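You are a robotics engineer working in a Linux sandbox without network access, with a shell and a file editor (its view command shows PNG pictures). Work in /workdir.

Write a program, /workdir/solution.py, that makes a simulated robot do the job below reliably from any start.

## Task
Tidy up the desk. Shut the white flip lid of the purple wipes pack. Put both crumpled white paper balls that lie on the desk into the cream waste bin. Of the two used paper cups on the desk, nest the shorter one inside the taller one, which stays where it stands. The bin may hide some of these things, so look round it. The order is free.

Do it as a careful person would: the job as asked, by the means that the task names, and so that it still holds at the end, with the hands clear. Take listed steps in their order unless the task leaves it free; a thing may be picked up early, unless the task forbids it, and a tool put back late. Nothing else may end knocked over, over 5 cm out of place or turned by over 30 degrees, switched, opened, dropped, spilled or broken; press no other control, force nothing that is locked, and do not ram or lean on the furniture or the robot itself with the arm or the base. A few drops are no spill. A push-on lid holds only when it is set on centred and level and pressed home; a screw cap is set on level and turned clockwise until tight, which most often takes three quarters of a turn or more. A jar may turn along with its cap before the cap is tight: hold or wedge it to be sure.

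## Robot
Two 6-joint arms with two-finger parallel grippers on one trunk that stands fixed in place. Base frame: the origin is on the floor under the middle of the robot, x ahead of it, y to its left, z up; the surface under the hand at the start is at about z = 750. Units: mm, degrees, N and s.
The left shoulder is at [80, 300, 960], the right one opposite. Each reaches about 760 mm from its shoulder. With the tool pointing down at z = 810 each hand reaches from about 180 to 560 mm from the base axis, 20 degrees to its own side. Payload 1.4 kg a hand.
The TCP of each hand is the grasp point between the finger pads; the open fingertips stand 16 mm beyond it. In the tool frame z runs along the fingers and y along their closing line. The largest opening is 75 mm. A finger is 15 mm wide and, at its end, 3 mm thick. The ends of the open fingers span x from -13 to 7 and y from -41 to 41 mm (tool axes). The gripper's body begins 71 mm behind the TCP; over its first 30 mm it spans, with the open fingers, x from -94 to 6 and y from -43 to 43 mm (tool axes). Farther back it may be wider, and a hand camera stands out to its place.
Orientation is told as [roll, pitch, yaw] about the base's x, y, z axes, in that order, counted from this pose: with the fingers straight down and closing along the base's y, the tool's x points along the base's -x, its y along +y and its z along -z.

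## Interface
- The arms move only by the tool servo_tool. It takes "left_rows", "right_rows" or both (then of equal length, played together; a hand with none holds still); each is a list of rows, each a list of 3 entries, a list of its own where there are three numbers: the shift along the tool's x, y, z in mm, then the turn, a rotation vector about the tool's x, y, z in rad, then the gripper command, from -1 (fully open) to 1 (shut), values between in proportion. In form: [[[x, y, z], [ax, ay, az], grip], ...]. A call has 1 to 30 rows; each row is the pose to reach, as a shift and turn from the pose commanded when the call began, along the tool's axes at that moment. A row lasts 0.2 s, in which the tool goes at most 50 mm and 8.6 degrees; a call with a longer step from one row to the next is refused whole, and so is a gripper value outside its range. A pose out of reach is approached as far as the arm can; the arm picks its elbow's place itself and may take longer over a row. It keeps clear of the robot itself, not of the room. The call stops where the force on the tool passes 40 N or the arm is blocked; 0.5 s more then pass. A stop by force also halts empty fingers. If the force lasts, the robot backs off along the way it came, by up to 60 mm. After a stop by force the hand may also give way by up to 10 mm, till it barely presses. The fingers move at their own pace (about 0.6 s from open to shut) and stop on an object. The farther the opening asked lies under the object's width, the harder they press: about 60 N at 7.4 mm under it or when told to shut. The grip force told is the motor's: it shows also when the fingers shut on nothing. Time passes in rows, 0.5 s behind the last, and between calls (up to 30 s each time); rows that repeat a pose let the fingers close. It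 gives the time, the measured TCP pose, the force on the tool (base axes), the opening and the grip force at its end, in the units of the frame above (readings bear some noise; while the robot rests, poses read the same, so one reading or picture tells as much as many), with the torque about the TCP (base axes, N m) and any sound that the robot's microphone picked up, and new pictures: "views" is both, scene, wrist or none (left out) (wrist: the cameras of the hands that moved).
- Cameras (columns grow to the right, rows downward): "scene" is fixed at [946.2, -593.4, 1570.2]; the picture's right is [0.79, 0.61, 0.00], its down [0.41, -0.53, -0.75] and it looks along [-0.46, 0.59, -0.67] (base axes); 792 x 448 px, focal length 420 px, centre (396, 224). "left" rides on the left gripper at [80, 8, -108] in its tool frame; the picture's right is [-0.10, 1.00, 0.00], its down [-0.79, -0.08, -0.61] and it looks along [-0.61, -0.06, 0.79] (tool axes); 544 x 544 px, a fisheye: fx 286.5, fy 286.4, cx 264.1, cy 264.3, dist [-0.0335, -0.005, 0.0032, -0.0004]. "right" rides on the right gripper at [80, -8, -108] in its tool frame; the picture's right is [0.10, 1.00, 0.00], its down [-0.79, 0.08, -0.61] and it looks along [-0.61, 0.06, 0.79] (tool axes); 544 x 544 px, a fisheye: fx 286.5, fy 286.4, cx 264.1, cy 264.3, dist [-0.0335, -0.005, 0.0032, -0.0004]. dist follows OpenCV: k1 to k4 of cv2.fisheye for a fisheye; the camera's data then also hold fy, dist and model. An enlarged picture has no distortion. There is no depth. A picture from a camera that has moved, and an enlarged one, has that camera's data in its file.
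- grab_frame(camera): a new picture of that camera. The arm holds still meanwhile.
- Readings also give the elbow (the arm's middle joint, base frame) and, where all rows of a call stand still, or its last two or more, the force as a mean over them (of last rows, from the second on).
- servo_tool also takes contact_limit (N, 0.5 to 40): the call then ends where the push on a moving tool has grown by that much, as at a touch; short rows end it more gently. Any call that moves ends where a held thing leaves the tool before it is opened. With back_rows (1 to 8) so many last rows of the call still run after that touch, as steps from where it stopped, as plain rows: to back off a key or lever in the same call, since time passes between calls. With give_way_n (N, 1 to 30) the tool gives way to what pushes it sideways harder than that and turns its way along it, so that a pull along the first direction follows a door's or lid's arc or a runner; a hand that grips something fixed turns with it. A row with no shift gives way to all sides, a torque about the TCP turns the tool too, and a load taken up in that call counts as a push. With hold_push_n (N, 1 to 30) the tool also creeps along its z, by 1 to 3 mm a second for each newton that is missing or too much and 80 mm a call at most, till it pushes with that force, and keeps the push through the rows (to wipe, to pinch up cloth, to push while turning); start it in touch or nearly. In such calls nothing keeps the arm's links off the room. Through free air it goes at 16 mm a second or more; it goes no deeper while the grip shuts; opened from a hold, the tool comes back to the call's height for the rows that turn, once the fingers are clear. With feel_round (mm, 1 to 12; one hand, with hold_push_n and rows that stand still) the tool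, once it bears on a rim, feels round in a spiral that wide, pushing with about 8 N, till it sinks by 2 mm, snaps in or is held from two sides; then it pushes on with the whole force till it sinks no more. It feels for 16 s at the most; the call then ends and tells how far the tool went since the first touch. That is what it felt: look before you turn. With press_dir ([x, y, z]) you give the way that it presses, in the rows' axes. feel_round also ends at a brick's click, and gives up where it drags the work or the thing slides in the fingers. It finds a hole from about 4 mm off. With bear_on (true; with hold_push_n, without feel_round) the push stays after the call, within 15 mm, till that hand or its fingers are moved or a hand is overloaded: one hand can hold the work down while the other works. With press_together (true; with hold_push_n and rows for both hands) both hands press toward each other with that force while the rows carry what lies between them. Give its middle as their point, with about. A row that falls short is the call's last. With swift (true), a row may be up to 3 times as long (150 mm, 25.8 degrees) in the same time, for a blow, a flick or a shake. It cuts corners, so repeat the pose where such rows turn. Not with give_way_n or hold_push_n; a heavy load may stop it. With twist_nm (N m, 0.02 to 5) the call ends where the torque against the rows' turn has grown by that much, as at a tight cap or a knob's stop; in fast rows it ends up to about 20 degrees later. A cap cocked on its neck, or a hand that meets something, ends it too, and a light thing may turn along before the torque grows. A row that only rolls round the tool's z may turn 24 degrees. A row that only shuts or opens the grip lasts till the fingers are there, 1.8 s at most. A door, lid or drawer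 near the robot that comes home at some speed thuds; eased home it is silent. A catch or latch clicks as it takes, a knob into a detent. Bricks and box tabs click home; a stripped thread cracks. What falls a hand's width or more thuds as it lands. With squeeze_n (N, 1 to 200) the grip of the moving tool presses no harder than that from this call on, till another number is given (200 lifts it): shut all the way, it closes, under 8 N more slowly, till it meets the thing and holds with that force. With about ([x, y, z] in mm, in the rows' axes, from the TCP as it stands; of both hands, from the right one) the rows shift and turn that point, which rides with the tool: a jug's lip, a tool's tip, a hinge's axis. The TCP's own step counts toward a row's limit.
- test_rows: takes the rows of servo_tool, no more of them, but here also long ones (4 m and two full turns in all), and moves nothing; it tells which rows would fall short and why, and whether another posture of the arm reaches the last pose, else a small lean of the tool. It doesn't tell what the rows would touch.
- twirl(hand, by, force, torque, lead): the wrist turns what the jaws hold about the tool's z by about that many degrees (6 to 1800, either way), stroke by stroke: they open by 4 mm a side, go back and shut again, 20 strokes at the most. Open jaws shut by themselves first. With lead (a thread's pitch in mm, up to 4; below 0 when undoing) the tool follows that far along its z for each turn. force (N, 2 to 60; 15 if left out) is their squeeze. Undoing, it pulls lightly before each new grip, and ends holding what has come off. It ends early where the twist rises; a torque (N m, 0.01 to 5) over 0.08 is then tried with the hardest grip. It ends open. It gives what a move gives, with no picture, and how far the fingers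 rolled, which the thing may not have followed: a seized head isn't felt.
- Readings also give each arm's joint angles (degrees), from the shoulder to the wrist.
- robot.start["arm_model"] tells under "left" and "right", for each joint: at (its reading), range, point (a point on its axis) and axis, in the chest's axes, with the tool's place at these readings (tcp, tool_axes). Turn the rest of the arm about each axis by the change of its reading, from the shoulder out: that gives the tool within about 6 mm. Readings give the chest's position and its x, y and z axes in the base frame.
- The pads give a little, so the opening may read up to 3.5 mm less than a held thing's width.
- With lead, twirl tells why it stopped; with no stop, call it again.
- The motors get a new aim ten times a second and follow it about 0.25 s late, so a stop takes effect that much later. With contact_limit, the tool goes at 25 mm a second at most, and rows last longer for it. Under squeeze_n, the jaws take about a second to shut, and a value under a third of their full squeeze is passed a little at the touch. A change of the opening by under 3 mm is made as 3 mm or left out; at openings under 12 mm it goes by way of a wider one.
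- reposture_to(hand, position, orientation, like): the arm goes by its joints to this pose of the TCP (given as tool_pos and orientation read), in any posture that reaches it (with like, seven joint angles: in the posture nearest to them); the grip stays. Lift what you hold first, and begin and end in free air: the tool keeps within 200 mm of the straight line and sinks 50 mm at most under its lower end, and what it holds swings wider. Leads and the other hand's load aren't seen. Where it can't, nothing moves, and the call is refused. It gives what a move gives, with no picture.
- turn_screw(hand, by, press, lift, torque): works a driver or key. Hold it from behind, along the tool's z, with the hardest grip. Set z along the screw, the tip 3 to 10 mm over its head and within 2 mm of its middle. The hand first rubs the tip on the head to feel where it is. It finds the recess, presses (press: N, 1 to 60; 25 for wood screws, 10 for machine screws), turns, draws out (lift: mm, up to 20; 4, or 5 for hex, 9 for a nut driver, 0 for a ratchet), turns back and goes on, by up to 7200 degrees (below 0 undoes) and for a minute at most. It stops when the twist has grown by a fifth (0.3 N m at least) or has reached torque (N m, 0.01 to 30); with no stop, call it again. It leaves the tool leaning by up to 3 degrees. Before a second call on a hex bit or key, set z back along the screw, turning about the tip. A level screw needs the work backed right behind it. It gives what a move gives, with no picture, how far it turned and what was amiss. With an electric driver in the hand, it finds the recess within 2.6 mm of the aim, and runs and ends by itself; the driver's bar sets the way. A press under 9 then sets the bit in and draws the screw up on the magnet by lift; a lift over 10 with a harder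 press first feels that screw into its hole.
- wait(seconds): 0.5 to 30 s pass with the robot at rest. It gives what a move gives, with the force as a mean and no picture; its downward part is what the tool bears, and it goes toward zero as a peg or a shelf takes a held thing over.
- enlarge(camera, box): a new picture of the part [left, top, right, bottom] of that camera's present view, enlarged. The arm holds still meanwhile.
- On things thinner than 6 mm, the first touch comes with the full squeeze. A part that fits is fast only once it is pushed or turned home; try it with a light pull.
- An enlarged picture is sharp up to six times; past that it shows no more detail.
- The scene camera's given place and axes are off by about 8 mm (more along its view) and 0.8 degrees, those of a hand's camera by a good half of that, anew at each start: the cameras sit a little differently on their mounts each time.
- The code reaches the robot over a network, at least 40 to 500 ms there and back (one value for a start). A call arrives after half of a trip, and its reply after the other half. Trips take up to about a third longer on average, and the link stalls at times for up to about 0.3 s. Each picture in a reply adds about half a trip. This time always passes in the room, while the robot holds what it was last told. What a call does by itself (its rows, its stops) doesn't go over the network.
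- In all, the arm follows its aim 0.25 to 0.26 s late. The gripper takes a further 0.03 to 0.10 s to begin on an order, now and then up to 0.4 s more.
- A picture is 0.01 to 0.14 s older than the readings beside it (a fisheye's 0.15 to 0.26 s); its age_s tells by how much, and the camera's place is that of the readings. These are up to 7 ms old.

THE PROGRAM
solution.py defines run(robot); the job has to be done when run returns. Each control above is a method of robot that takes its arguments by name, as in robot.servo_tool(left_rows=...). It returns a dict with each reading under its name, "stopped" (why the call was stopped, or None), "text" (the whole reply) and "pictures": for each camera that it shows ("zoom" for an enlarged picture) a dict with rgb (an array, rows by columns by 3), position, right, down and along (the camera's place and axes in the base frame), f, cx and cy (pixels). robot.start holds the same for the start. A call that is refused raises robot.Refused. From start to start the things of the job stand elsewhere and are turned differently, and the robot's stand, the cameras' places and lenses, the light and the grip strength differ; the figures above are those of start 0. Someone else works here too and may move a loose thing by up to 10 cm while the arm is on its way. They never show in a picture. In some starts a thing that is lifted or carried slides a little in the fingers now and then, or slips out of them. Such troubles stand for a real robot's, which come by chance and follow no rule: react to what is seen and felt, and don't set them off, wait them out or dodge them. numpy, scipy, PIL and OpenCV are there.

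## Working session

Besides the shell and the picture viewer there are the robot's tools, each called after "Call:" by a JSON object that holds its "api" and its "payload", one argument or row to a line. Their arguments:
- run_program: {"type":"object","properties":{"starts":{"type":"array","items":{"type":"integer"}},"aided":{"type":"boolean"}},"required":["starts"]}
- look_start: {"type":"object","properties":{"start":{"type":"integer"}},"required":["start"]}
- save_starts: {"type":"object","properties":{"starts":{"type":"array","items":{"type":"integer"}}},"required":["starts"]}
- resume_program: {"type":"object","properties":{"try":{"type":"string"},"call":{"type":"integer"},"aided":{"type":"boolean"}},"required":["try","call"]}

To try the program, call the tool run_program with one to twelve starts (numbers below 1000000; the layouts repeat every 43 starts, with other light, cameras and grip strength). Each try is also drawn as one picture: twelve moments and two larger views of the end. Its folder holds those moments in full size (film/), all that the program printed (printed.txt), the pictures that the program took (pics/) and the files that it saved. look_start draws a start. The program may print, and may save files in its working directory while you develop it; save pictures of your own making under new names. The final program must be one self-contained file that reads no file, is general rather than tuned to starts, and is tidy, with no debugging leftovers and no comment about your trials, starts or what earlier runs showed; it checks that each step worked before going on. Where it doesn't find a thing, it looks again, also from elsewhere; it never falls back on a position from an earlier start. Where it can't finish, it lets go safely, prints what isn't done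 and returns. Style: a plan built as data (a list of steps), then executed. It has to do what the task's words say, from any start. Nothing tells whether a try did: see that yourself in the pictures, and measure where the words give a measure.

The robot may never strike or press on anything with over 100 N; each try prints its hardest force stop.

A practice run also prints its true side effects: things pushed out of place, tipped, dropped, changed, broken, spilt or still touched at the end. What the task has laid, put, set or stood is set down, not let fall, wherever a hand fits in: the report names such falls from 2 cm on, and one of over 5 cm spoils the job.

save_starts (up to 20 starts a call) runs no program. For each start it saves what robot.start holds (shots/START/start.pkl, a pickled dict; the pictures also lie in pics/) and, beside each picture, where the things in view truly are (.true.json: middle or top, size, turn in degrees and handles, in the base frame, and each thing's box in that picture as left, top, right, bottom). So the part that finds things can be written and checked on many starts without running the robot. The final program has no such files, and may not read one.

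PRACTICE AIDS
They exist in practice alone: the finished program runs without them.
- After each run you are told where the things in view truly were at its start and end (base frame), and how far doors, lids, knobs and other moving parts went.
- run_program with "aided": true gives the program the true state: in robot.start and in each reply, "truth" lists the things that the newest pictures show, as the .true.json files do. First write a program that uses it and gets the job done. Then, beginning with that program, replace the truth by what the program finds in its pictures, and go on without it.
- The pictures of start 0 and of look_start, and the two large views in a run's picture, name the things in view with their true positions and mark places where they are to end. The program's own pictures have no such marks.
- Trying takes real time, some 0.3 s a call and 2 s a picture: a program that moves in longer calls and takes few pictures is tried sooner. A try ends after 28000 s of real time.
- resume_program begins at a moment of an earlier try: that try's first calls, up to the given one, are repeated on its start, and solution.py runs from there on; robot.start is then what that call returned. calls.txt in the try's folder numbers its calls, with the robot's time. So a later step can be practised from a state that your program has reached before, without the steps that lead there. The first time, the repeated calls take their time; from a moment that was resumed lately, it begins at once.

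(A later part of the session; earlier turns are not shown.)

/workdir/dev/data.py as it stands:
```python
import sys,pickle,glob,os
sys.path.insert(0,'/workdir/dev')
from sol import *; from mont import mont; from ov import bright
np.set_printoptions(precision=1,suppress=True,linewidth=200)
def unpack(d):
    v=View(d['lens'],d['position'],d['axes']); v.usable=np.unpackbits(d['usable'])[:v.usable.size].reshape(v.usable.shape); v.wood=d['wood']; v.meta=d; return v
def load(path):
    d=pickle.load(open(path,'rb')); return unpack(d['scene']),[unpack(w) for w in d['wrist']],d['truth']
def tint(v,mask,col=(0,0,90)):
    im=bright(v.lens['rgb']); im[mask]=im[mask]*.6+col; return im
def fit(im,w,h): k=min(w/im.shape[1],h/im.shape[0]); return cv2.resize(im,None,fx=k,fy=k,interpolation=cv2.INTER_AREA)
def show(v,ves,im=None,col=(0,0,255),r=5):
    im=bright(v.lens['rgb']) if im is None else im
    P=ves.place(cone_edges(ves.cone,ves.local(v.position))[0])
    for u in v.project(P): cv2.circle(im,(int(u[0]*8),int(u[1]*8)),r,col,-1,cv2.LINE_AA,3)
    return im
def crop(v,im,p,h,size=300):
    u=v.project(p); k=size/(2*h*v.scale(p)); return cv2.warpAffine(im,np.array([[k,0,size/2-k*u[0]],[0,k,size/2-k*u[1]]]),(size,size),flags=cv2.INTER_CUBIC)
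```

```bash
cd /workdir; cat src/30_find.py src/60_job.py
```

```text
# ---------------------------------------------------------------- finding things

def peaks(score, apart, count, least):
    """The cells of the highest peaks of a score map."""
    score, found = score.astype(np.float32), []
    while len(found) < count and score.max() > least:
        i, j = np.unravel_index(score.argmax(), score.shape)
        found.append(np.array([i, j]))
        cv2.circle(score, (int(j), int(i)), int(apart), least - 1.0, -1)
    return found


def work_area_cells(step):
    return tuple(((WORK_AREA[1] - WORK_AREA[0]) / step).astype(int))


def cone_edges(cone, eye):
    """What an eye (in the cone's own axes) sees of it: points, tangents, and which lie on the rim's crest."""
    toward, away = bearing(eye), norm(eye[:2])
    taper = (cone.wall - cone.foot) / cone.height
    points, tangents = [np.zeros((0, 3))], [np.zeros((0, 3))]

    def arc(angles, radius, height):
        points.append(heading(angles) * radius + UP * height)
        tangents.append(heading(angles + 90))

    from_above = eye[2] - cone.height > 0.15 * away
    if from_above:
        arc(np.arange(0, 360, 9), cone.rim, cone.height - cone.bead / 2)
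    else:
        arc(toward + span(64, 8), cone.rim + cone.bead / 3, cone.height)
    grazing = (cone.foot + taper * eye[2]) / away
    if grazing < 0.8:
        half = np.degrees(np.arccos(grazing))
        heights = np.linspace(0.08, 0.82 if from_above else 0.94, 14 if from_above else 22)[:, None] * cone.height
        for side in (-1, 1):
            outward = heading(toward + side * half)
            points.append(outward * (cone.foot + taper * heights) + UP * heights)
            tangents.append(np.tile(unit(UP + taper * outward), (len(heights), 1)))
        arc(toward + (0 if eye[2] > 0 else 180) + np.linspace(-0.75, 0.75, 14) * half, cone.foot, 0)
    points, tangents = np.concatenate(points), np.concatenate(tangents)
    return points, tangents, (np.arange(len(points)) < 40) & from_above


def edge_strength(view, pixels, normals, crest, width):
    """How clearly the picture shows a bright line (crest) or a step of light or warmth at these pixels."""
    across = normals * np.where(crest, width, 1.3)[..., None]
    here, inner, outer = (sample(view.light, pixels + k * across) for k in (0, -1, 1))
    warmth = sample(view.colour[..., 0], pixels + across) - sample(view.colour[..., 0], pixels - across)
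    line = np.minimum(here - inner, here - outer) + 0.5 * (2 * here - inner - outer)
    return np.where(crest, line, np.hypot(inner - outer, 1.5 * warmth))


def fit_vessel(view, guess, doubt, search=True):
    """Fit a vessel to its edges in the view.  Gives the vessel and the share of its edges that were found.

    doubt tells how far the guess may be off along its own x, y, z and in its lean about x, y."""
    cone, doubt = guess.cone, np.asarray(doubt, float)
    free, waist = doubt > 0, UP * cone.height / 2

    def placed(change):
        full = np.zeros(5)
        full[free] = change
        lean = guess.lean @ turn([full[3], full[4], 0])
        return Vessel(cone, guess.middle + guess.lean @ full[:3] - lean @ waist, lean, guess.oval)

    def edges(vessel):
        local, tangents, crest = cone_edges(cone, vessel.local(view.position))
        points = vessel.place(local)
        along = unit(view.project(vessel.place(local + 0.1 * tangents)) - view.project(points))
        return local, points, along[:, ::-1] * [1, -1], crest, np.maximum(1.9 * cone.bead * view.scale(points), 1.6)

    change = np.zeros(free.sum())
    if search:
        _, points, normals, crest, width = edges(guess)
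        shifts = grid(*[span(reach, max(1.5 / view.scale(guess.middle), reach / 12)) for reach in doubt[:3]])
        pixels = view.project(points + (shifts @ guess.lean.T)[:, None])
        strength = np.sqrt(edge_strength(view, pixels, normals, crest, width).clip(0, 0.5))
        change[:free[:3].sum()] = shifts[np.where(view.shows(pixels), strength, 0.3).sum(1).argmax()][free[:3]]

    for reach in (9, 6, 4, 3, 3) if free[3:].any() else (4, 3, 3):
        local, points, normals, crest, width = edges(placed(change))
        offsets = span(reach, 0.2)
        pixels = view.project(points)[:, None] + offsets[:, None] * normals[:, None]
        strength = edge_strength(view, pixels, normals[:, None], crest[:, None], width[:, None])
        best, seen = strength.argmax(1), view.shows(pixels).all(1)
        keep = seen & (strength.max(1) > 0.08) & (best > 0) & (best < len(offsets) - 1)
        found = pixels[np.arange(len(best)), best]

        def misfit(trial):
            gaps = ((view.project(placed(trial).place(local)) - found) * normals).sum(1)
            return np.r_[gaps[keep], trial / doubt[free]]

        fit = least_squares(misfit, change, loss="cauchy", f_scale=0.7)
        change = fit.x
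    slack = 0.8 + 0.3 * cone.bead * view.scale(guess.middle)
    return placed(change), (np.abs(fit.fun[:-len(change)]) < slack).sum() / max(seen.sum(), 28)


def fit_standing(view, guess, doubt):
    """Fit a vessel that stands on the desk, though the view may show everything a little too large or small."""
    rough, _ = fit_vessel(view, guess, [doubt, doubt, 0, 0, 0])
    vessel, share = fit_vessel(view, rough, [0.012 * norm(view.position - rough.foot)] * 3 + [0, 0], search=False)
    return Vessel(guess.cone, view.on_plane(view.project(vessel.foot), 0)), share


def rim_candidates(view, cone, count):
    """Standing vessels whose rim, a bright ring, seems to show in the view."""
    step = cone.bead
    margin, inner = int(cone.rim / step) + 5, work_area_cells(step)
    plane = (WORK_AREA[0] - margin * step, np.add(inner, 2 * margin), cone.height, step)
    light = view.from_above(blur(view.light, 0.4 * step * view.scale(at_height(WORK_AREA.mean(0), 0))), *plane)
    known = view.from_above(view.usable, *plane) > 0.99
    score = np.zeros(inner, np.float32)
    for outward in heading(np.arange(0, 360, 7.5))[:, :2]:
        corners = [margin + np.round(outward * (cone.rim / step + k)).astype(int) for k in (-2.6, 0, 2.6)]
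        parts = [np.s_[i:i + inner[0], j:j + inner[1]] for i, j in corners]
        inside, crest, outside = (light[part] for part in parts)
        score += np.minimum(crest - inside, crest - outside).clip(-0.04, 0.1) * (known[parts[0]] & known[parts[2]]) / 48
    return [Vessel(cone, at_height(WORK_AREA[0] + step * cell, 0)) for cell in peaks(score, cone.rim / step, count, 0.008)]


def share_inside(view, thing, wanted):
    inside = (view.outline_mask(thing.outline()) & view.usable) > 0
    return wanted[inside].mean() if inside.any() else 0.0


def find_bin(view):
    """The cream bin, or None."""
    cream = (view.colour[..., 1] > 0.025) & (view.colour[..., 0] > -0.25)
    fits = [fit_standing(view, guess, 16) for guess in rim_candidates(view, BIN, 4)]
    fits = [fit for fit in fits if fit[1] > 0.35 and share_inside(view, fit[0], cream) > 0.6]
    return max(fits, key=lambda fit: fit[1])[0] if fits else None


def find_cups(view, cones):
    """For each standing cup in the view, its fits as each of these cones; the clearest cup comes first."""
    cups = []
    for guess in rim_candidates(view, SHORT_CUP._replace(height=np.mean([cone.height for cone in cones])), 5):
        rim = view.project(guess.foot + UP * guess.cone.height)
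        fits = [fit_standing(view, Vessel(cone, at_height(view.on_plane(rim, cone.height), 0)), 7) for cone in cones]
        if max(share for _, share in fits) > (0.75 if view.fisheye else 0.6) and view.scale(guess.middle) > 0.7:
            cups.append(fits)
    return sorted(cups, key=lambda fits: -max(share for _, share in fits))


def facing(view, place, reach, layers):
    """Two axes across the line of sight at that place, and those layers of the view on a square there."""
    ray = unit(place - view.position)
    sideways = unit(np.cross(UP, ray))
    axes = np.array([sideways, np.cross(ray, sideways)])
    pixels = view.project(place + grid(span(reach, 1), span(reach, 1)) @ axes).reshape(2 * reach + 1, -1, 2)
    return axes, [sample(layer.astype(np.float32), pixels) for layer in layers]


def fit_paper(view, near):
    """The round patch of crumpled paper with bare desk round it by that place, as a ball at the same distance, or None."""
    reach, half = 72, 48
    axes, (seen, white, bare, creased) = facing(view, near, reach, (view.usable, view.white, view.bare, view.creased))
    paper = seen * (white * np.minimum(creased / 0.012, 1) - bare)
    radial = norm(grid(span(half, 1), span(half, 1))).reshape(2 * half + 1, -1)
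    fits = []
    for radius in range(20, 39):
        kernel = 1.0 * (radial < radius) * (radial > radius - 12) - (radial >= radius) * (radial < radius + 7)
        score = cv2.matchTemplate(paper, kernel.astype(np.float32), cv2.TM_CCORR) / radius
        fits.append((score.max(), radius, np.unravel_index(score.argmax(), score.shape)))
    _, radius, (i, j) = max(fits)
    part = np.s_[i:i + len(radial), j:j + len(radial)]
    inside = (radial < radius - 3) & (seen[part] > 0.99)
    around = (radial > radius + 3) & (radial < radius + 10) & (seen[part] > 0.99)
    if inside.sum() < 0.4 * (radial < radius - 3).sum() or around.sum() < 400:
        return None
    alone = bare[part][around].mean()
    smooth_share = 50 if alone > 0.8 else 25  # a ball has a flat side, but so have the things next to it
    crumpled = np.percentile(creased[part][inside], smooth_share) * min(view.scale(near), 1.6)
    if crumpled < 0.019 or white[part][inside].mean() < 0.85 or alone < 0.55:
        return None
    return Ball(near + (np.array([i, j]) + half - reach) @ axes, radius)


def find_balls(view):
    """Crumpled white balls: round patches of paper colour, full of creases that run every way."""
    step, height = 2.0, 20.0
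    creases = np.minimum(view.creased, 0.03) * view.white * view.usable
    score = blur(view.from_above(creases, WORK_AREA[0], work_area_cells(step), height, step), 6)
    fits = [fit_paper(view, at_height(WORK_AREA[0] + step * cell, height)) for cell in peaks(score, 20, 14, 0.005)]
    balls = []
    for patch in filter(None, fits):
        middle = view.on_plane(view.project(patch.middle), BALL_HEIGHT * patch.radius)
        ball = Ball(middle, patch.radius * norm(middle - view.position) / norm(patch.middle - view.position))
        if ball.radius > 23 and view.scale(middle) > 0.75 and all(other.gap(middle) > 0 for other in balls):
            balls.append(ball)
    return balls


def sight_ball(view, ball):
    """A known ball as a hand's camera shows it from near by; None where it is no longer there."""
    reach, half, ray = 84, 50, unit(ball.middle - view.position)
    axes, (seen, white, creased) = facing(view, ball.middle, reach, (view.usable, view.white, view.creased))
    oval = 5 + ball.radius * np.array([1, np.hypot(ray[2], 0.75 * norm(ray[:2]))])
    radial = norm(grid(span(half, 1), span(half, 1)) / oval).reshape(2 * half + 1, -1)
    kernel = 1.0 * (radial < 1) - (radial >= 1) * (radial < 1.22)
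    score = cv2.matchTemplate(seen * (np.minimum(creased / 0.025, 1) - 0.55), kernel.astype(np.float32), cv2.TM_CCORR)
    i, j = np.unravel_index(blur(score, 3).argmax(), score.shape)
    inside = np.pad(radial < 0.8, [(i, len(score) - 1 - i), (j, len(score) - 1 - j)]) & (seen > 0.99)
    note("paper", np.array([i, j]) + half - reach, inside.sum(), white[inside].mean(), 100 * np.percentile(creased[inside], [25, 50]), ray[2])  #D
    if inside.sum() < 700 or white[inside].mean() < 0.55 or np.median(creased[inside]) < 0.016:
        return None
    aside, along = np.array([i, j]) + half - reach + [0, 3]  # its own shadow adds to the creases at its foot
    level = axes[1] * [1, 1, 0]
    return Ball(ball.middle + aside * axes[0] + 1.1 * along * level / (level @ level + 0.1), ball.radius)


def best_pack(pack, rate, *stages):
    """Shift and turn the pack to the place that rates best.  Each stage is a reach, a step and the turns to try."""
    for reach, step, turns in stages:
        shifts = grid(span(reach, step), span(reach, step), [0])
        scores = np.array([rate(Pack(pack.foot, pack.yaw + yaw), shifts) for yaw in turns])
        i, j = np.unravel_index(scores.argmax(), scores.shape)
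        pack = Pack(pack.foot + shifts[j], pack.yaw + turns[i])
    return pack, scores.max()


def find_pack(views):
    """The purple pack, or None.  The larger purple end and the open lid tell which way round it lies."""
    step = 4.0
    purple = sum(view.from_above(view.purple & view.usable, WORK_AREA[0], work_area_cells(step), 35, step) for view in views)
    found = peaks(blur(purple, 9), 25, 1, 0.04)
    if not found:
        return None

    def body(pack, shifts):
        return sum(body_evidence(view, pack, shifts) for view in views)

    def whole(pack, shifts):
        return body(pack, shifts) + sum(lid_evidence(view, pack, shifts) for view in views)

    guess = Pack(at_height(WORK_AREA[0] + step * found[0], 0), 0.0)
    rough, score = best_pack(guess, body, (110, 10, np.arange(0, 360, 12)), (12, 2, span(12, 2)))
    pack, _ = best_pack(rough, whole, (14, 2, np.r_[span(9, 3), span(9, 3) + 180]), (2, 0.5, span(3, 1)))
    evidence = max(lid_evidence(view, pack, np.zeros((1, 3)))[0] for view in views)
    note('pack', rough.foot, rough.yaw, score, pack.foot, pack.yaw, evidence)  #D
    if score < 0.3:
        return None
    return pack if evidence > 0.33 else rough


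def body_evidence(view, pack, shifts):
    """For each shift of the pack, how much the view speaks for its body: white, purple at one end, desk round it."""
    skin = pack.skin()
    ray = unit(pack.middle - view.position)
    hull = skin[cv2.convexHull(view.project(skin).astype(np.float32), returnPoints=False)[:, 0]]
    closed = np.r_[hull, hull[:1]]
    length = np.r_[0, np.cumsum(norm(np.diff(closed, axis=0)))]
    edge = np.stack([np.interp(np.linspace(0, length[-1], 48, endpoint=False), length, closed[:, k]) for k in range(3)], 1)
    outward = unit(np.cross(np.roll(edge, -1, 0) - np.roll(edge, 1, 0), ray))
    end = pack.place(grid([66, 78], span(30, 15), [50]))

    def mean(layer, points):
        return sample(layer, view.project(points + shifts[:, None]), order=0).mean(1)

    wrapper, usable = view.white & ~view.bare, view.usable > 0
    inside = usable * (0.6 * wrapper - 0.2 - view.bare)
    outside = usable * (0.4 * view.bare - 0.3 * wrapper - 0.7 * view.purple)
    return (mean(inside, np.r_[edge - 5 * outward, skin[::12]]) + mean(outside, edge + 7 * outward)
            + mean(usable * (0.3 * view.purple - 0.2), end))


def sight_pack(view, pack):
    """A known pack as a hand's camera shows it, best by its open lid; None where it is no longer there."""
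    by_lid, lid = best_pack(pack, partial(lid_evidence, view), (12, 1.5, span(6, 2)), (1.5, 0.5, span(2, 1)))
    by_body, body = best_pack(pack, partial(body_evidence, view), (30, 3, span(6, 3)))
    note("lid seen", by_lid.foot - pack.foot, by_lid.yaw - pack.yaw, lid, by_body.foot - pack.foot, by_body.yaw - pack.yaw, body)  #D
    if lid > 0.3:
        return by_lid
    return Pack((pack.foot + by_body.foot) / 2, pack.yaw) if body > 0.15 and norm(by_body.foot - pack.foot) < 22 else None


def lid_evidence(view, pack, shifts):
    """For each shift of the pack, how much the view speaks for its open lid: a clear edge round a paper-white face."""
    edge, face = pack.lid(), np.r_[pack.lid(-5)[::2], pack.lid(-12)[::2]]
    pixels = view.project(edge)
    along = unit(np.roll(pixels, 1, 0) - np.roll(pixels, -1, 0))
    pixels, face = view.project(edge + shifts[:, None]), view.project(face + shifts[:, None])
    slopes = np.stack([sample(slope, pixels) for slope in view.slopes], -1)
    across, lengthwise = np.abs((slopes * along[:, ::-1] * [1, -1]).sum(-1)), np.abs((slopes * along).sum(-1))
    clear = np.sqrt(((across - 1.5 * lengthwise) / 0.04).clip(0, 1))
    return ((clear - 0.4) * view.shows(pixels)).mean(1) - (view.shows(face) & ~sample(view.white, face, order=0)).mean(1)
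# ---------------------------------------------------------------- knowing the desk

# Where a hand goes to look round: x, y to its own side, height, yaw to its own side, tilt.
LOOKOUTS = [(450, 380, 190, -25, 25), (560, 360, 190, -35, 30), (330, 340, 180, -10, 10), (330, 240, 190, -30, 10),
            (560, 330, 180, 10, 45), (640, 250, 200, -40, 50), (270, 130, 200, -35, 10), (400, 400, 220, 10, 20)]


class Desk:
    """The robot, and what it knows of the things on the desk."""

    def __init__(self, robot):
        self.arms = [Arm(robot, side) for side in ("left", "right")]
        self.scene, self.map = SceneCamera(robot), DeskMap()
        self.unlearnt = [(arm, arm.view(robot.start["pictures"][arm.side]), arm.joints) for arm in self.arms]
        self.overview = self.bin = self.short = self.tall = self.pack = None
        self.balls, self.binned, self.tried = [], 0, []
        self.let_in = self.nested = self.clicked = self.surveyed = False
        self.searches_left = 4

    def things(self, *but):
        return [thing for thing in (self.bin, self.short, self.tall, self.pack, *self.balls) if thing and thing not in but]

    def missing(self):
        found = {"the bin": self.bin, "the short cup": self.short or self.nested, "the tall cup": self.tall,
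                 "the wipes pack": self.pack, "a paper ball": len(self.balls) + self.binned >= 2}
        return [name for name, thing in found.items() if not thing]

    def room(self, arm, *but, opening=None, unknown=False):
        """The room that an arm has among the things, but for those given and the one that it holds."""
        but += tuple(self.tried[-1:] if arm.held else [])
        other = next(one for one in self.arms if one is not arm).posture()
        extra = [Ball((other.tcp + other.wrist) / 2, 150.0)] + [Level(130.0)] * unknown
        return Room(arm, self.things(*but) + extra, opening)

    def look(self, arm):
        """A view of that hand's camera, by which the arm also learns where it is."""
        view = arm.view()
        before = view.position  #D
        learnt = arm.learn(view, self.map)
        note("look", arm.side, learnt, view.position - before)  #D
        return view

    def park(self, arm):
        """Draw the arm back to its own side, out of the scene camera's way."""
        if arm.opening < OPEN and self.room(arm, opening=OPEN).clearance(arm.joints) > 5:
            arm.grip(OPEN)
        place, axes = np.array([235.0, 375 * arm.outward, DESK + 200]), attitude(20 * arm.outward, 5)
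        if norm(arm.posture().tcp - place) < 40:
            return
        if not self.bin:
            arm.move(arm.line(place, axes), within=10)
        else:
            self.room(arm).go(place, axes, within=10)

    def take_in(self, view):
        """Add what the view shows of the things that are still missing."""
        self.bin = self.bin or find_bin(view)
        view = view.without([thing for thing in [self.bin] if thing and view.fisheye])
        if self.let_in and not self.nested:
            self.find_stack(view)
        if not (self.nested or self.tall and self.short):
            self.sort_cups(find_cups(view, [SHORT_CUP, TALL_CUP]))
        views = [self.overview, view] if view.fisheye else [view]
        self.pack = self.pack or find_pack([one.without(self.things()) for one in views])
        for ball in find_balls(view.without(self.things())):
            if len(self.balls) + self.binned * view.fisheye < 2:
                self.balls.append(ball)
        self.binned = min(self.binned, 2 - len(self.balls))

    def find_stack(self, view):
        for fits in find_cups(view, [SHORT_CUP, TALL_CUP, *STACKS]):
            cup, share = max(fits, key=lambda fit: fit[1])
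            note("stack", cup.foot, [round(float(fit[1]), 2) for fit in fits])  #D
            if cup.cone in STACKS and share > 0.75 and not self.nested:
                self.tall, self.short, self.nested = cup, None, True

    def sort_cups(self, cups):
        """Tell the short cup from the tall one among fits of both kinds."""
        known = [cup for cup in (self.short, self.tall) if cup]
        cups = [fits for fits in cups if all(norm(fits[0][0].foot - cup.foot) > 50 for cup in known)][:2 - len(known)]
        note("cups", *[(f[0][0].foot, round(float(f[0][1]), 2), round(float(f[1][1]), 2)) for f in cups])  #D
        for (short, as_short), (tall, as_tall) in sorted(cups, key=lambda fits: -abs(fits[0][1] - fits[1][1])):
            if not self.short and (self.tall or as_short > as_tall):
                self.short = short
            elif not self.tall:
                self.tall = tall

    def survey(self):
        """Find the things anew with the scene camera, and look round with the hands for those that it does not show."""
        for arm in self.arms:
            self.park(arm)
        last = copy(self)
        self.overview = self.scene.view(grid(*WORK_AREA.T, [DESK, DESK + 120]), 1.4)
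        self.bin, self.short, self.balls = None, None, []
        self.tall = self.tall if self.nested else None
        self.pack = self.pack if self.clicked else None
        self.take_in(self.overview)
        keep("survey", self.overview, *self.things())  #D
        self.recall(last)
        if self.unlearnt:
            self.map.add(self.overview)
        for arm, view, joints in self.unlearnt:
            if arm.learn(view, self.map, joints):
                self.take_in(view)
        least_looks, self.unlearnt = len(self.unlearnt), []
        if not self.bin:
            raise Failed("the bin is not to be seen")
        self.searches_left -= bool(self.missing())
        for arm in self.arms:
            self.look_round(arm, least_looks)
        self.surveyed = True
        note("survey", self.missing(), *[(type(t).__name__, t.middle) for t in self.things()])  #D

    def recall(self, last):
        """Keep the things that the scene camera does not show where they were, unless a hand has gone for them."""
        untried = last.things(*self.tried)
        for name in ("bin", "short", "tall", "pack"):
            if not getattr(self, name) and getattr(last, name) in untried:
                setattr(self, name, getattr(last, name))
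        hidden = [old for old in last.balls if old in untried and all(new.gap(old.middle) > 110 for new in self.balls)]
        self.balls += hidden[:2 - self.binned - len(self.balls)]

    def find_again(self, arm, vessel):
        """A standing vessel near its last place, as the scene camera or the hand's camera shows it."""
        around = np.concatenate([vessel.outline() + shift for shift in grid([-110, 110], [-110, 110], [0])])
        for view in filter(None, [self.scene.view(around, 1.4), arm.view()]):
            view = view.without([arm.load] if arm.load else [])
            guesses = [vessel] + [guess for guess in rim_candidates(view, vessel.cone, 5) if norm(guess.foot - vessel.foot) < 140]
            found, share = max((fit_standing(view, guess, 16) for guess in guesses), key=lambda fit: fit[1])
            note("again", vessel.cone.height, found.foot, found.foot - vessel.foot, share); keep("again", view, found)  #D
            if share > (0.4 if vessel.cone is BIN else 0.65):
                return found
        raise Failed("the bin or the tall cup is no longer to be seen")

    def look_round(self, arm, least):
        for x, y, height, yaw, tilt in LOOKOUTS:
            if least <= 0 and (self.searches_left < 0 or not self.missing()):
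                break
            room = self.room(arm, unknown=bool(self.missing()))
            place, axes = np.array([x, y * arm.outward, DESK + height]), attitude(yaw * arm.outward, tilt)
            if room.rate(axes[None], place)[0] > 25 and room.route(place, axes) is not None:
                room.go(place, axes, within=10)
                view = arm.view()
                if arm.learn(view, self.map):
                    least -= 1
                    if self.missing():
                        self.take_in(view)
                keep("round", view, *self.things())  #D
        self.park(arm)
```

```bash
cd /workdir; cat src/65_balls.py src/70_cups.py src/75_lid.py src/90_main.py
```

```text
# ---------------------------------------------------------------- binning the balls

Grip = namedtuple("Grip", "score room arm thing axes depth")
Stroke = namedtuple("Stroke", "score room arm thing axes shift")
BALL_SQUEEZE = 9.0
RUN_UP = 62.0
STROKE, STROKE_LIFT = 75.0, 35.0
AMPLE_ROOM = 12


def comfort(room):
    """What so much room is worth: the first millimetres count most."""
    return np.interp(room, [-1000, 13, 25], [-1000, 13, 17])


def best_grip(grips, least_room, what):
    grips = [grip for grip in grips if grip.room >= least_room]
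    if not grips:
        raise Failed(f"there is too little room at {what}")
    return max(grips, key=lambda grip: grip.score)


def ball_grip(ball, axes, depth):
    """The TCP that puts the pads that far past the ball's middle."""
    return ball.middle + 5 * UP + depth * axes[..., 2]


def ball_grips(desk, arm, ball, shift=0.0):
    """Grips on the ball, or on it as it would lie after a shift."""
    yaw, tilt, roll = grid(span(90, 9), np.arange(5, 75, 4), span(60, 15)).T
    axes = attitude(yaw, tilt, roll)
    for depth in (0, -7, -14):
        grip = ball_grip(ball, axes, depth) + shift
        rating = desk.room(arm, ball, opening=OPEN).rate(axes, grip, grip - RUN_UP * axes[..., 2])
        awry = 0.03 * np.abs(yaw - bearing(ball.middle - arm.base)) + 0.06 * tilt + 12 * np.abs(axes[:, 2, 1])
        score = comfort(rating) + 0.5 * depth - awry - 10 * sum(norm(old.middle - ball.middle) < 50 for old in desk.tried)
        best = score.argmax()
        note("ball grip", arm.side, ball.middle, depth, yaw[best], tilt[best], roll[best], rating[best]) if rating[best] > 0 else 0  #D
        yield Grip(score[best], rating[best], arm, ball, axes[best], depth)


def pick_ball(desk, grip):
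    arm, axes = grip.arm, grip.axes
    arm.grip(OPEN)
    desk.room(arm).go(ball_grip(grip.thing, axes, grip.depth - RUN_UP), axes)
    view = desk.look(arm)
    ball = sight_ball(view, grip.thing)
    keep("ball", view, ball or grip.thing)  #D
    if not ball:
        raise Failed("a paper ball is not where it was")
    places = [ball_grip(ball, axes, grip.depth - short) for short in (RUN_UP - 15, 0)]
    room = desk.room(arm, grip.thing).rate(axes[None], *places)[0]
    note("seen", ball.middle - grip.thing.middle, room)  #D
    if room < min(grip.room - 6, 4) or norm(ball.middle - grip.thing.middle) > 15:
        desk.balls[desk.balls.index(grip.thing)] = ball
        raise Failed("a paper ball has moved")
    for place in places:
        arm.move(arm.line(place, axes), pace=9, within=2.5)
    keep("at", arm.view(), ball)  #D
    arm.grip(0, rows=8, squeeze_n=BALL_SQUEEZE)
    note("gripped", arm.width)  #D
    arm.load = ball
    arm.move(arm.line(places[-1] - RUN_UP * axes[:, 2]), pace=10, within=8)
    keep("lifted", arm.view(), arm.load)  #D
    check_hold(arm)


def check_hold(arm):
    arm.grip(0, rows=2)
    if arm.width < 6:
        arm.held = None
        raise Failed(f"the {arm.side} fingers are empty")


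def plan_drop(desk, arm):
    """TCP places over the bin and in its mouth, and the tool's axes."""
    yaw, tilt, aside, sunk = grid(span(90, 10), np.arange(5, 65, 5), [0, 25, 50], [-10, 10, 30]).T
    axes, toward = attitude(yaw, tilt), bearing(desk.bin.foot - arm.base)
    inside = desk.bin.foot - aside[:, None] * heading(toward) + (BIN.height - sunk)[:, None] * UP
    above = inside + (sunk + 65)[:, None] * UP
    rating = desk.room(arm, opening=OPEN).rate(axes, inside, above)
    best = np.argmax(np.minimum(rating, 28) + 0.12 * sunk - 0.1 * aside - 0.1 * tilt - 0.03 * np.abs(yaw - toward))
    note("drop", yaw[best], tilt[best], aside[best], sunk[best], rating[best])  #D
    if rating[best] < 10:
        raise Failed("the bin is out of reach")
    return above[best], inside[best], axes[best]


def drop_ball(desk, arm):
    for _ in range(3):
        above, inside, axes = plan_drop(desk, arm)
        desk.room(arm).go(above, axes, within=8)
        planned, desk.bin = desk.bin, desk.find_again(arm, desk.bin)
        if norm(desk.bin.foot - planned.foot) < 10:
            break
    else:
        raise Failed("the bin does not stay in its place")
    check_hold(arm)
    arm.move(arm.line(inside, axes), pace=12, within=8)
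    arm.held = None
    arm.grip(OPEN, rows=6)
    keep("dropped", arm.view(), desk.bin)  #D
    desk.binned += 1
    arm.move(arm.line(above, axes), within=10)


def ball_touch(ball, axes):
    """The TCP that lays the fingertips on the ball's top, denting it a little."""
    return ball.middle + 13 * UP - axes @ FINGERTIP


def ball_strokes(desk, arm, ball):
    """Strokes of the shut fingers over the ball that roll it toward a place with room for a grip."""
    yaw, tilt, roll = grid(span(48, 6), np.arange(45, 82, 3), span(90, 15)).T
    axes, room = attitude(yaw, tilt, roll), desk.room(arm, ball, opening=0)
    touch = ball_touch(ball, axes)
    at_start = room.rate(axes, touch, touch + STROKE_LIFT * UP)
    axes, touch, at_start = (values[at_start > 0] for values in (axes, touch, at_start))
    for way in heading(span(80, 20) + bearing(arm.base - ball.middle)) if len(axes) else []:
        rating = np.minimum(at_start, room.rate(axes, touch + STROKE / 2 * way, touch + STROKE * way))
        best = np.argmax(comfort(rating) - 2 * np.abs(axes[:, 2, 1]))
        for length in (40, 80, 120):
            if min(thing.gap(ball.middle + length * way) for thing in desk.things(ball)) < ball.radius + 12:
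                break
            then = next(ball_grips(desk, arm, ball, length * way)).room
            if then >= AMPLE_ROOM:
                note("stroke", bearing(way), length, rating[best], then, axes[best, :, 2] * 100, axes[best, 2, 1])  #D
                yield Stroke(comfort(rating[best]) + comfort(then) - 0.05 * length, rating[best], arm, ball, axes[best], STROKE * way)


def roll_ball(desk, stroke):
    arm, axes, touch = stroke.arm, stroke.axes, ball_touch(stroke.thing, stroke.axes)
    note("roll", stroke.shift, stroke.room)  #D
    desk.surveyed = False
    desk.tried.append(stroke.thing)
    arm.grip(0, rows=6, squeeze_n=15)
    desk.room(arm).go(touch + STROKE_LIFT * UP, axes)
    view = desk.look(arm)
    seen = sight_ball(view, stroke.thing)
    keep("roll", view, seen or stroke.thing); note("seen", seen and seen.middle - stroke.thing.middle)  #D
    if not seen or norm(seen.middle - stroke.thing.middle) > 25:
        raise Failed("a paper ball is not where it was")
    for place in (touch + STROKE_LIFT * UP, touch):
        arm.move(arm.line(place, axes), pace=6, within=2.5)
    keep("roll", arm.view(), stroke.thing)  #D
    for place in (touch + stroke.shift, touch + stroke.shift + 45 * UP):
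        arm.move(arm.line(place, axes), pace=6, within=8)


def for_each_ball(desk, ways):
    return [way for ball in desk.balls for arm in desk.arms for way in ways(desk, arm, ball)]


def free_ball(desk, least_room):
    """Where the fingers cannot get round a ball, roll it into the open, stroke by stroke."""
    for _ in range(7):
        if any(grip.room >= AMPLE_ROOM for grip in for_each_ball(desk, ball_grips)):
            return
        strokes = [stroke for stroke in for_each_ball(desk, ball_strokes) if stroke.room >= least_room]
        if not strokes:
            return
        roll_ball(desk, max(strokes, key=lambda stroke: stroke.score))
        desk.survey()


def bin_ball(desk, least_room):
    if desk.nested or least_room < AMPLE_ROOM:  # else the short cup, which is still to go, may be all that is in the way
        free_ball(desk, least_room)
    if not desk.balls:
        raise Failed("a paper ball is not to be found")
    grip = best_grip(for_each_ball(desk, ball_grips), least_room, "a paper ball")
    with handling(desk, grip, ball_grip(grip.thing, grip.axes, grip.depth), -RUN_UP * grip.axes[:, 2]):
        pick_ball(desk, grip)
        drop_ball(desk, grip.arm)
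    desk.balls.remove(grip.thing)


@contextmanager
def handling(desk, grip, place, lift):
    """If the step fails with its thing still in the hand, set that down where it was taken, or else where it is."""
    arm, desk.surveyed = grip.arm, False
    desk.tried.append(grip.thing)
    try:
        yield
    except Failed as trouble:
        note("trouble", trouble)  #D
        if arm.held:
            check_hold(arm)
            try:
                desk.room(arm).go(place + lift, grip.axes)
            except Failed:
                place = np.r_[arm.posture().tcp[:2], place[2]]
            arm.play(arm.line(place), pace=5, contact_limit=20)
            let_go(arm, grip.axes[:, 2] if isinstance(arm.held, Ball) else heading(bearing(grip.axes[:, 2])))
        raise


def let_go(arm, approach):
    """Open the fingers little by little, and draw them back the way they came."""
    arm.held = None
    for opening in (arm.width + 3.2, arm.width + 6.4, arm.width + 9.6, OPEN):
        arm.grip(opening)
    arm.move(arm.line(arm.posture().tcp - 55 * approach), pace=6, within=8)


# ---------------------------------------------------------------- nesting the cups

CUP_SQUEEZE = 4.0
SEAT = 13.0  # how high the fingertips are over the tall cup's rim when they let go
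HOVER = 20.0  # how high the short cup's foot is over that rim before it goes in


def cup_grip(cup, axes, depth):
    """The TCP that puts the fingertips just past the cup's axis, that far under its rim."""
    return cup.foot + UP * (cup.cone.height - depth) + 3 * heading(bearing(axes[..., 2])) - axes @ FINGERTIP


def rate_placing(room, axes, place, hover):
    """For each tool attitude, the room at the tall cup, and the twist about that cup that suits the hover over it.

    place gives the TCP for tool attitudes and a height of the fingertips over the rim."""
    seat, twists = place(axes, SEAT), span(8, 4)
    seated = room.rate(axes, seat, seat - 55 * heading(bearing(axes[..., 2])))
    hovering = np.array([room.rate(twisted, place(twisted, hover)) for twisted in rot(2, twists)[:, None] @ axes])
    choice = np.argmax(comfort(hovering) - 0.3 * np.abs(twists)[:, None], 0)
    return np.minimum(seated, hovering[choice, np.arange(len(axes))]), twists[choice]


def cup_grips(desk, arm):
    """Grips on the short cup from the side, so tilted that the hand also reaches the tall cup with it."""
    yaws, tilts = span(85, 2.5), np.arange(46, 89, 2)
    yaw, tilt = grid(yaws, tilts).T
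    axes, back = attitude(yaw, tilt), heading(yaw)
    placing, _ = rate_placing(desk.room(arm, desk.short, desk.tall, opening=OPEN), axes,
                              lambda turned, height: cup_grip(desk.tall, turned, -height), SEAT + 70)
    placing = placing.reshape(len(yaws), -1).max(0)
    lean = np.abs(tilts - tilts[:, None])
    choice = np.argmax(comfort(placing) - np.where(lean > 14, np.inf, 0.7 * lean), 1)
    placing, lean = np.tile(placing[choice], len(yaws)), np.tile(np.abs(tilts - tilts[choice]), len(yaws))
    for depth in (40, 34, 28, 22):
        grip = cup_grip(desk.short, axes, depth)
        picking = desk.room(arm, desk.short, opening=OPEN).rate(axes, grip, grip - 65 * back, grip + UP * 40)
        room = np.minimum(picking, placing)
        awry = 0.7 * lean + 0.03 * np.abs(yaw - bearing(desk.short.foot - arm.base)) + 0.06 * np.abs(tilt - 66)
        score = comfort(room) + 0.1 * np.minimum(picking, 30) + 0.2 * depth - awry
        best = score.argmax()
        note("nest plan", arm.side, depth, yaw[best], tilt[best], lean[best], picking[best], placing[best]) if room[best] > 0 else 0  #D
        yield Grip(score[best], room[best], arm, desk.short, axes[best], depth)


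def sight_cup(view, cup, doubt):
    """A standing cup as a hand's camera shows it from near by; None where it is no longer there."""
    rough, _ = fit_vessel(view, cup, [doubt, doubt, 4, 0, 0])
    seen, share = fit_vessel(view, rough, [4, 4, 4, 1, 1], search=False)
    keep("cup", view, seen); note("cup", cup.cone.height, seen.foot, seen.middle - cup.middle, turn_of(seen.lean), share)  #D
    return Vessel(cup.cone, seen.middle - UP * cup.cone.height / 2) if share > 0.62 else None


def sight_held(arm):
    """See how the cup sits in the fingers, which squeeze it to an oval."""
    check_hold(arm)
    view, cup = arm.view(), arm.load
    guesses = [Vessel(cup.cone, cup.foot, cup.lean, (1 + squash / 2.5, 1 - squash, 1)) for squash in (0.04, 0.07, 0.1, 0.13, 0.16)]
    seen, share = max((fit_vessel(view, guess, [6, 1.5, 12, 2, 8]) for guess in guesses), key=lambda fit: fit[1])
    keep("held", view, seen); note("held", seen.oval[1], (seen.middle - cup.middle) @ cup.lean, turn_of(cup.lean.T @ seen.lean), share, arm.width)  #D
    if share > 0.6:
        arm.load = seen


def pick_cup(desk, grip):
    arm, axes, cup = grip.arm, grip.axes, grip.thing
    yaw = bearing(axes[:, 2])
    arm.grip(OPEN)
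    desk.room(arm).go(cup_grip(cup, axes, grip.depth - 5) - 65 * heading(yaw), axes)
    desk.look(arm)
    for short, doubt in ((36, 14), (14, 6), (0, 5)):
        cup = sight_cup(arm.view(), cup, doubt)
        if not cup:
            raise Failed("the short cup is not where it was")
        arm.move(arm.line(cup_grip(cup, axes, grip.depth) - short * heading(yaw), axes), pace=7, within=2.5)
    cup = sight_cup(arm.view(), cup, 5) or cup
    off = (cup_grip(cup, axes, grip.depth) - arm.posture().tcp) @ rot(2, yaw)
    note("off", off)  #D
    arm.grip(0, rows=8, squeeze_n=CUP_SQUEEZE)
    arm.load = Vessel(cup.cone, cup.foot - off[1] * heading(yaw + 90), rot(2, yaw))
    arm.move(arm.line(arm.posture().tcp + UP * 30), pace=8, within=8)
    sight_held(arm)


def over_tall(tall, held, axes, height):
    """The TCP that puts the held cup on the tall one's axis, with the fingertips that high over its rim."""
    tip, inside = axes @ FINGERTIP, axes @ held.place(UP * 20)
    return np.concatenate([tall.foot[:2] - inside[..., :2], tall.foot[2] + tall.cone.height + height - tip[..., 2:]], -1)


def hanging(held):
    """How far the held cup's foot is under the fingertips."""
    return held.local(FINGERTIP)[2]


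def plan_placing(desk, arm):
    """Tool axes with which the held cup stands upright, or nearly, in the tall one, and their twist at the hover."""
    upright = turn(np.degrees(np.cross(arm.load.lean[:, 2], UP))) @ arm.posture().axes
    yaw, lean = grid(span(85, 2.5), span(14, 1)).T
    axes = rot(2, yaw) @ rot(1, lean) @ rot(2, -bearing(upright[:, 2])) @ upright
    rating, twist = rate_placing(desk.room(arm, desk.tall, opening=OPEN), axes,
                                 partial(over_tall, desk.tall, arm.held), hanging(arm.held) + HOVER)
    awry = 0.7 * np.abs(lean) + 0.1 * np.abs(twist) + 0.03 * np.abs(yaw - bearing(desk.tall.foot - arm.base))
    best = np.argmax(comfort(rating) - awry)
    note("placing", yaw[best], lean[best], twist[best], rating[best], hanging(arm.held))  #D
    if rating[best] < -3:
        raise Failed("the tall cup is out of reach")
    return axes[best], twist[best]


def hover_cup(desk, arm):
    """Bring the held cup over the tall one.  Gives that as the hand sees it, the tool's axes and their twist."""
    for _ in range(4):
        (axes, twist), before = plan_placing(desk, arm), arm.held
        twisted = rot(2, twist) @ axes
        desk.room(arm).go(over_tall(desk.tall, arm.held, twisted, hanging(arm.held) + HOVER), twisted, within=6)
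        sight_held(arm)
        tall = sight_cup(arm.view().without([arm.load]), desk.tall, 16)
        if not tall:
            desk.tall = desk.find_again(arm, desk.tall)
        elif norm(turn_of(before.lean.T @ arm.held.lean)) < 4:
            return tall, axes, twist
    raise Failed("the cups do not keep their places")


def sink_cup(arm, tall, axes, twist):
    """Lower the held cup into the tall one, with a look at each stage, and let go."""
    for height in (hanging(arm.held) + 6, hanging(arm.held) - 12, (hanging(arm.held) - 12 + SEAT) / 2):
        twisted = rot(2, twist * (height - SEAT) / (hanging(arm.held) + HOVER - SEAT)) @ axes
        arm.move(arm.line(over_tall(tall, arm.held, twisted, height), twisted), pace=6, within=3.5)
        tall = sight_cup(arm.view().without([arm.load]), tall, 6) or tall
        note("  over", arm.posture().tcp - over_tall(tall, arm.held, twisted, height))  #D
    arm.move(arm.line(over_tall(tall, arm.held, axes, SEAT), axes), pace=4, within=2)
    sight_cup(arm.view().without([arm.load]), tall, 6); note("  over", arm.posture().tcp - over_tall(tall, arm.held, axes, SEAT))  #D
    let_go(arm, heading(bearing(axes[:, 2])))
    return tall


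def nest_cups(desk, least_room):
    if not (desk.short and desk.tall):
        raise Failed("a cup is not to be found")
    grip = best_grip([grip for arm in desk.arms for grip in cup_grips(desk, arm)], least_room, "the cups")
    with handling(desk, grip, cup_grip(grip.thing, grip.axes, grip.depth), 30 * UP):
        pick_cup(desk, grip)
        tall = sink_cup(grip.arm, *hover_cup(desk, grip.arm))
    desk.short, desk.tall, desk.let_in = None, Vessel(STACKS[-1], tall.foot), True
    keep("stack", grip.arm.view(), desk.tall)  #D
    desk.survey()
    if not desk.nested:
        raise Failed("the short cup does not sit in the tall one")


# ---------------------------------------------------------------- shutting the lid

# The way of the fingertips, from the hinge: across the pack and up.  It starts behind the lid and ends on it.
LID_SWEEP = np.array([[0, 46, 47], [0, -4, 42], [0, -36, 34], [0, -43, 14], [0, -43, 3]], float)
LID_PRESSES = (14, 26, 40, 55, 70, 85)  # how far the hand is aimed into the lid, in turn, till the catch clicks


def lid_sweep(pack, axes):
    return [pack.place(Pack.HINGE + point) - axes @ [3, 0, 16] for point in LID_SWEEP]


def lid_grips(desk, arm):
    pack = desk.pack
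    yaw, tilt = grid(span(60, 5), np.arange(10, 60, 2.5)).T
    axes = attitude(yaw, tilt)
    sweep = lid_sweep(pack, axes)
    rating = desk.room(arm, pack, opening=0).rate(axes, *sweep, sweep[-1] - 30 * UP, sweep[-1] + 50 * UP)
    rating = np.minimum(rating, desk.room(arm, opening=0).rate(axes, sweep[0], lid_lookout(pack, axes)))
    score = np.minimum(rating, 25) - 0.1 * tilt - 6 * np.abs(np.sin(np.radians(yaw - pack.yaw)))
    best = score.argmax()
    note("lid", arm.side, yaw[best], tilt[best], rating[best]) if rating[best] > 0 else 0  #D
    yield Grip(score[best], rating[best], arm, pack, axes[best], 0)


def lid_lookout(pack, axes):
    return lid_sweep(pack, axes)[0] + 55 * heading(pack.yaw + 90) - 25 * axes[..., 2]


def press_lid(arm, touch, axes):
    """Press straight down on the lid, ever harder, till its catch clicks.  The soft arm gives way up and ahead."""
    give = UP + 0.5 * axes[:, 2] * [1, 1, 0]
    for depth in LID_PRESSES:
        aim = touch - depth * give
        reply = arm.play([arm.solve(aim, axes)[0]], pace=3, contact_limit=25)
        note("press", depth, give, arm.posture().tcp - touch, reply[arm.side + "_force"], reply["stopped"], "click" in reply["text"])  #D
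        if "click" in reply["text"]:
            return True
        lag = arm.posture().tcp - aim
        give = np.r_[(lag[:2] / max(lag[2], depth)).clip(-0.7, 0.7), 1]
    return False


def shut_lid(desk, least_room):
    if not desk.pack:
        raise Failed("the wipes pack is not to be found")
    grip = best_grip([grip for arm in desk.arms for grip in lid_grips(desk, arm)], least_room, "the wipes pack")
    arm, axes, pack, desk.surveyed = grip.arm, grip.axes, grip.thing, False
    desk.tried.append(pack)
    arm.grip(0, rows=6, squeeze_n=15)
    desk.room(arm).go(lid_lookout(pack, axes), axes)
    view = desk.look(arm)
    pack = sight_pack(view, pack)
    keep("lid", view, pack)  #D
    if not pack:
        raise Failed("the wipes pack is not where it was")
    *swing, touch = lid_sweep(pack, axes)
    for place in swing:
        arm.move(arm.line(place, axes), pace=8, within=5)
    desk.pack = Pack(pack.foot, pack.yaw, lid_open=False)
    keep("lid", arm.view(), pack)  #D
    desk.clicked = press_lid(arm, touch, axes)
    arm.move(arm.line(touch + 50 * UP, axes), pace=10, within=10)
    keep("lid", arm.view(), pack)  #D
    if not desk.clicked:
        raise Failed("the lid's catch did not click")


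# ---------------------------------------------------------------- the job

Step = namedtuple("Step", "what act done")
PLAN = [
    Step("put a paper ball into the bin", bin_ball, lambda desk: desk.binned >= 1),
    Step("put the other paper ball into the bin", bin_ball, lambda desk: desk.binned >= 2),
    Step("shut the lid of the wipes pack", shut_lid, lambda desk: desk.clicked),
    Step("nest the short cup in the tall one", nest_cups, lambda desk: desk.nested),
]
# The plan is gone through once for each of these.  A step that has less room than this waits for a later round.
ROUNDS = (AMPLE_ROOM, AMPLE_ROOM, 8, 4, 1, 1)


def attempt(what, action, *arguments):
    """Do one thing; tell whether it went well."""
    try:
        note("==", what, *arguments[1:])  #D
        action(*arguments)
    except Failed as trouble:
        print(f"Could not {what} this time: {trouble}.")
        note("FAILED", what, trouble)  #D
        return False
    return True


def run(robot):
    DEBUG["out"] = open("out.txt", "w")  #D
    desk = Desk(robot)
    for least_room in ROUNDS:
        for step in PLAN:
            if desk.surveyed or attempt("look over the desk", desk.survey):
                if not step.done(desk):
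                    attempt(step.what, step.act, desk, least_room)
    left = [step.what for step in PLAN if not step.done(desk)]
    print("Not done: " + "; ".join(left) + "." if left else "The desk is tidy.")
    note("END", left, time.process_time())  #D
```

```bash
cd /workdir; ls runs | tail -30; ls runs/021_start30 | head -50; sed -n 100,120p runs/021_start30/calls.txt | cut -c1-260
```

```text
017_start13
017_start14
017_start15
017_start3
017_start5
017_start6
017_start7
018_start12
018_start16
018_start18
018_start19
018_start20
018_start21
018_start22
018_start5
019_start1
019_start17
020_start16
020_start27
020_start59
021_start1
021_start17
021_start30
021_start8
021_start9
022_start30
023_start30
024_start30
025_start30
026_start30
calls.txt
film
film.png
out.txt
pics
printed.txt
solution.py
view00.pkl
view01.pkl
view02.pkl
view03.pkl
view04.pkl
view05.pkl
view06.pkl
view07.pkl
view08.pkl
view09.pkl
view10.pkl
view11.pkl
view12.pkl
view13.pkl
view14.pkl
view15.pkl
view16.pkl
view17.pkl
view18.pkl
view19.pkl
view20.pkl
view21.pkl
view22.pkl
view23.pkl
view24.pkl
view25.pkl
view26.pkl
view27.pkl
view28.pkl
view29.pkl
view30.pkl
view31.pkl
view32.pkl
view33.pkl
view34.pkl
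view35.pkl
view36.pkl
view37.pkl
view38.pkl
view39.pkl
view40.pkl
view41.pkl
view42.pkl
100 160.3 s servo_tool
101 160.4 s grab_frame
102 160.9 s grab_frame
103 162.6 s servo_tool
104 162.7 s grab_frame
105 165.1 s servo_tool
106 165.3 s grab_frame
107 166.8 s servo_tool
108 167.0 s grab_frame
109 169.5 s servo_tool
110 169.7 s grab_frame
111 171.8 s servo_tool
112 173.0 s servo_tool
113 174.8 s servo_tool
114 176.2 s servo_tool
115 179.3 s servo_tool
116 179.4 s grab_frame
117 185.0 s servo_tool
118 185.1 s enlarge
119 185.4 s enlarge
120 185.6 s enlarge
```

```bash
cd /workdir; cat dev/tail_nest.py; tail -30 solution.py; cat dev/ed.py; cat dev/views.py
```

```text
def run(robot):
    DEBUG["out"]=open('out.txt','w')
    desk=Desk(robot); desk.survey(); DEBUG["play"]=1
    try: nest_cups(desk)
    except Failed as e: print('failed',e)
import numpy as np
def run(robot):
    def show(tag, r):
        T = {t["name"]: t for t in r["truth"]}
        print(tag, r["right_gripper_width"], r["right_gripper_force"], [(T[n]["centre"], T[n].get("turn")) for n in ("used paper cup", "tall used paper cup") if n in T], r["text"].count("sound"))
    w = robot.start["right_gripper_width"]
    for o in (w + 3.2, w + 6.4, w + 9.6, 72.5, 75):
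        show(o, robot.servo_tool(right_rows=[[[0, 0, 0], [0, 0, 0], 1 - 2 * o / 75]] * 3, views="wrist"))
    t = np.radians(64)
    for k in range(3):
        show("back", robot.servo_tool(right_rows=[[[8 * np.cos(t), 0, -8 * np.sin(t)], [0, 0, 0], -1]] * 3, views="wrist"))
def sub(p,a,b):
    p='/workdir/src/'+p; s=open(p).read(); assert s.count(a)==1,(p,a,s.count(a)); open(p,'w').write(s.replace(a,b))
def cut(p,a,b,new):
    p='/workdir/src/'+p; s=open(p).read(); i=s.index(a); j=s.index(b,i) if b else len(s); open(p,'w').write(s[:i]+new+s[j:])
# views.py RUN [indices or tag] : montage of saved views with the fitted things
from data import *
import sol
def things_of(d):
    out=[]
    for n,k in d['things']:
        if 'cone' in k: k=dict(k,cone=Cone(*k['cone']))
        out.append(getattr(sol,n)(**k))
    return out
def get(run,i): d=pickle.load(open(f'{run}/view{i:02d}.pkl','rb')); return unpack(d),things_of(d),d['tag']
def draw(v,T):
    im=bright(v.lens['rgb'])
    for t in T:
        if isinstance(t,Vessel): show(v,t,im,r=8)
        elif isinstance(t,Ball): u=v.project(t.middle); cv2.circle(im,(int(u[0]),int(u[1])),int(t.radius*v.scale(t.middle)),(0,0,255),1)
        else:
            for u in v.project(t.outline()[::-3]): cv2.circle(im,(int(u[0]),int(u[1])),1,(0,0,255),-1)
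    return im
if __name__=='__main__':
    run=sys.argv[1]; S=int(os.environ.get('S',400)); n=len(glob.glob(run+'/view*.pkl')); ims=[]
    for i in range(n):
        v,T,tag=get(run,i)
        if sys.argv[2:] and str(i) not in sys.argv[2:] and tag not in sys.argv[2:]: continue
        im=fit(draw(v,T),S,S); cv2.putText(im,f'{i} {tag}',(4,18),0,.6,(0,255,255),2); ims.append(im)
    mont(ims,min(len(ims),1600//S),'/workdir/dev/a.png')
```

```bash
cd /workdir; cat > dev/rel.py <<'E'
import numpy as np
SQ = __SQ__
def run(robot):
    def show(tag, r):
        T = {t["name"]: t for t in r["truth"]}
        print(tag, r["right_gripper_width"], r["right_gripper_force"], [(T[n]["centre"]) for n in ("used paper cup", "tall used paper cup") if n in T], r["text"].count("sound"))
    if SQ: show("sq", robot.servo_tool(right_rows=[[[0, 0, 0], [0, 0, 0], 1]] * 8, views="wrist", squeeze_n=SQ))
    show("open", robot.servo_tool(right_rows=[[[0, 0, 0], [0, 0, 0], -1]] * 4, views="wrist"))
    t = np.radians(64)
    show("back", robot.servo_tool(right_rows=[[[k * 6 * np.cos(t), 0, -k * 6 * np.sin(t)], [0, 0, 0], -1] for k in range(1, 10)], views="wrist"))
E
sed 's/__SQ__/5.5/' dev/rel.py > solution.py
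```

```text
(no output)
```

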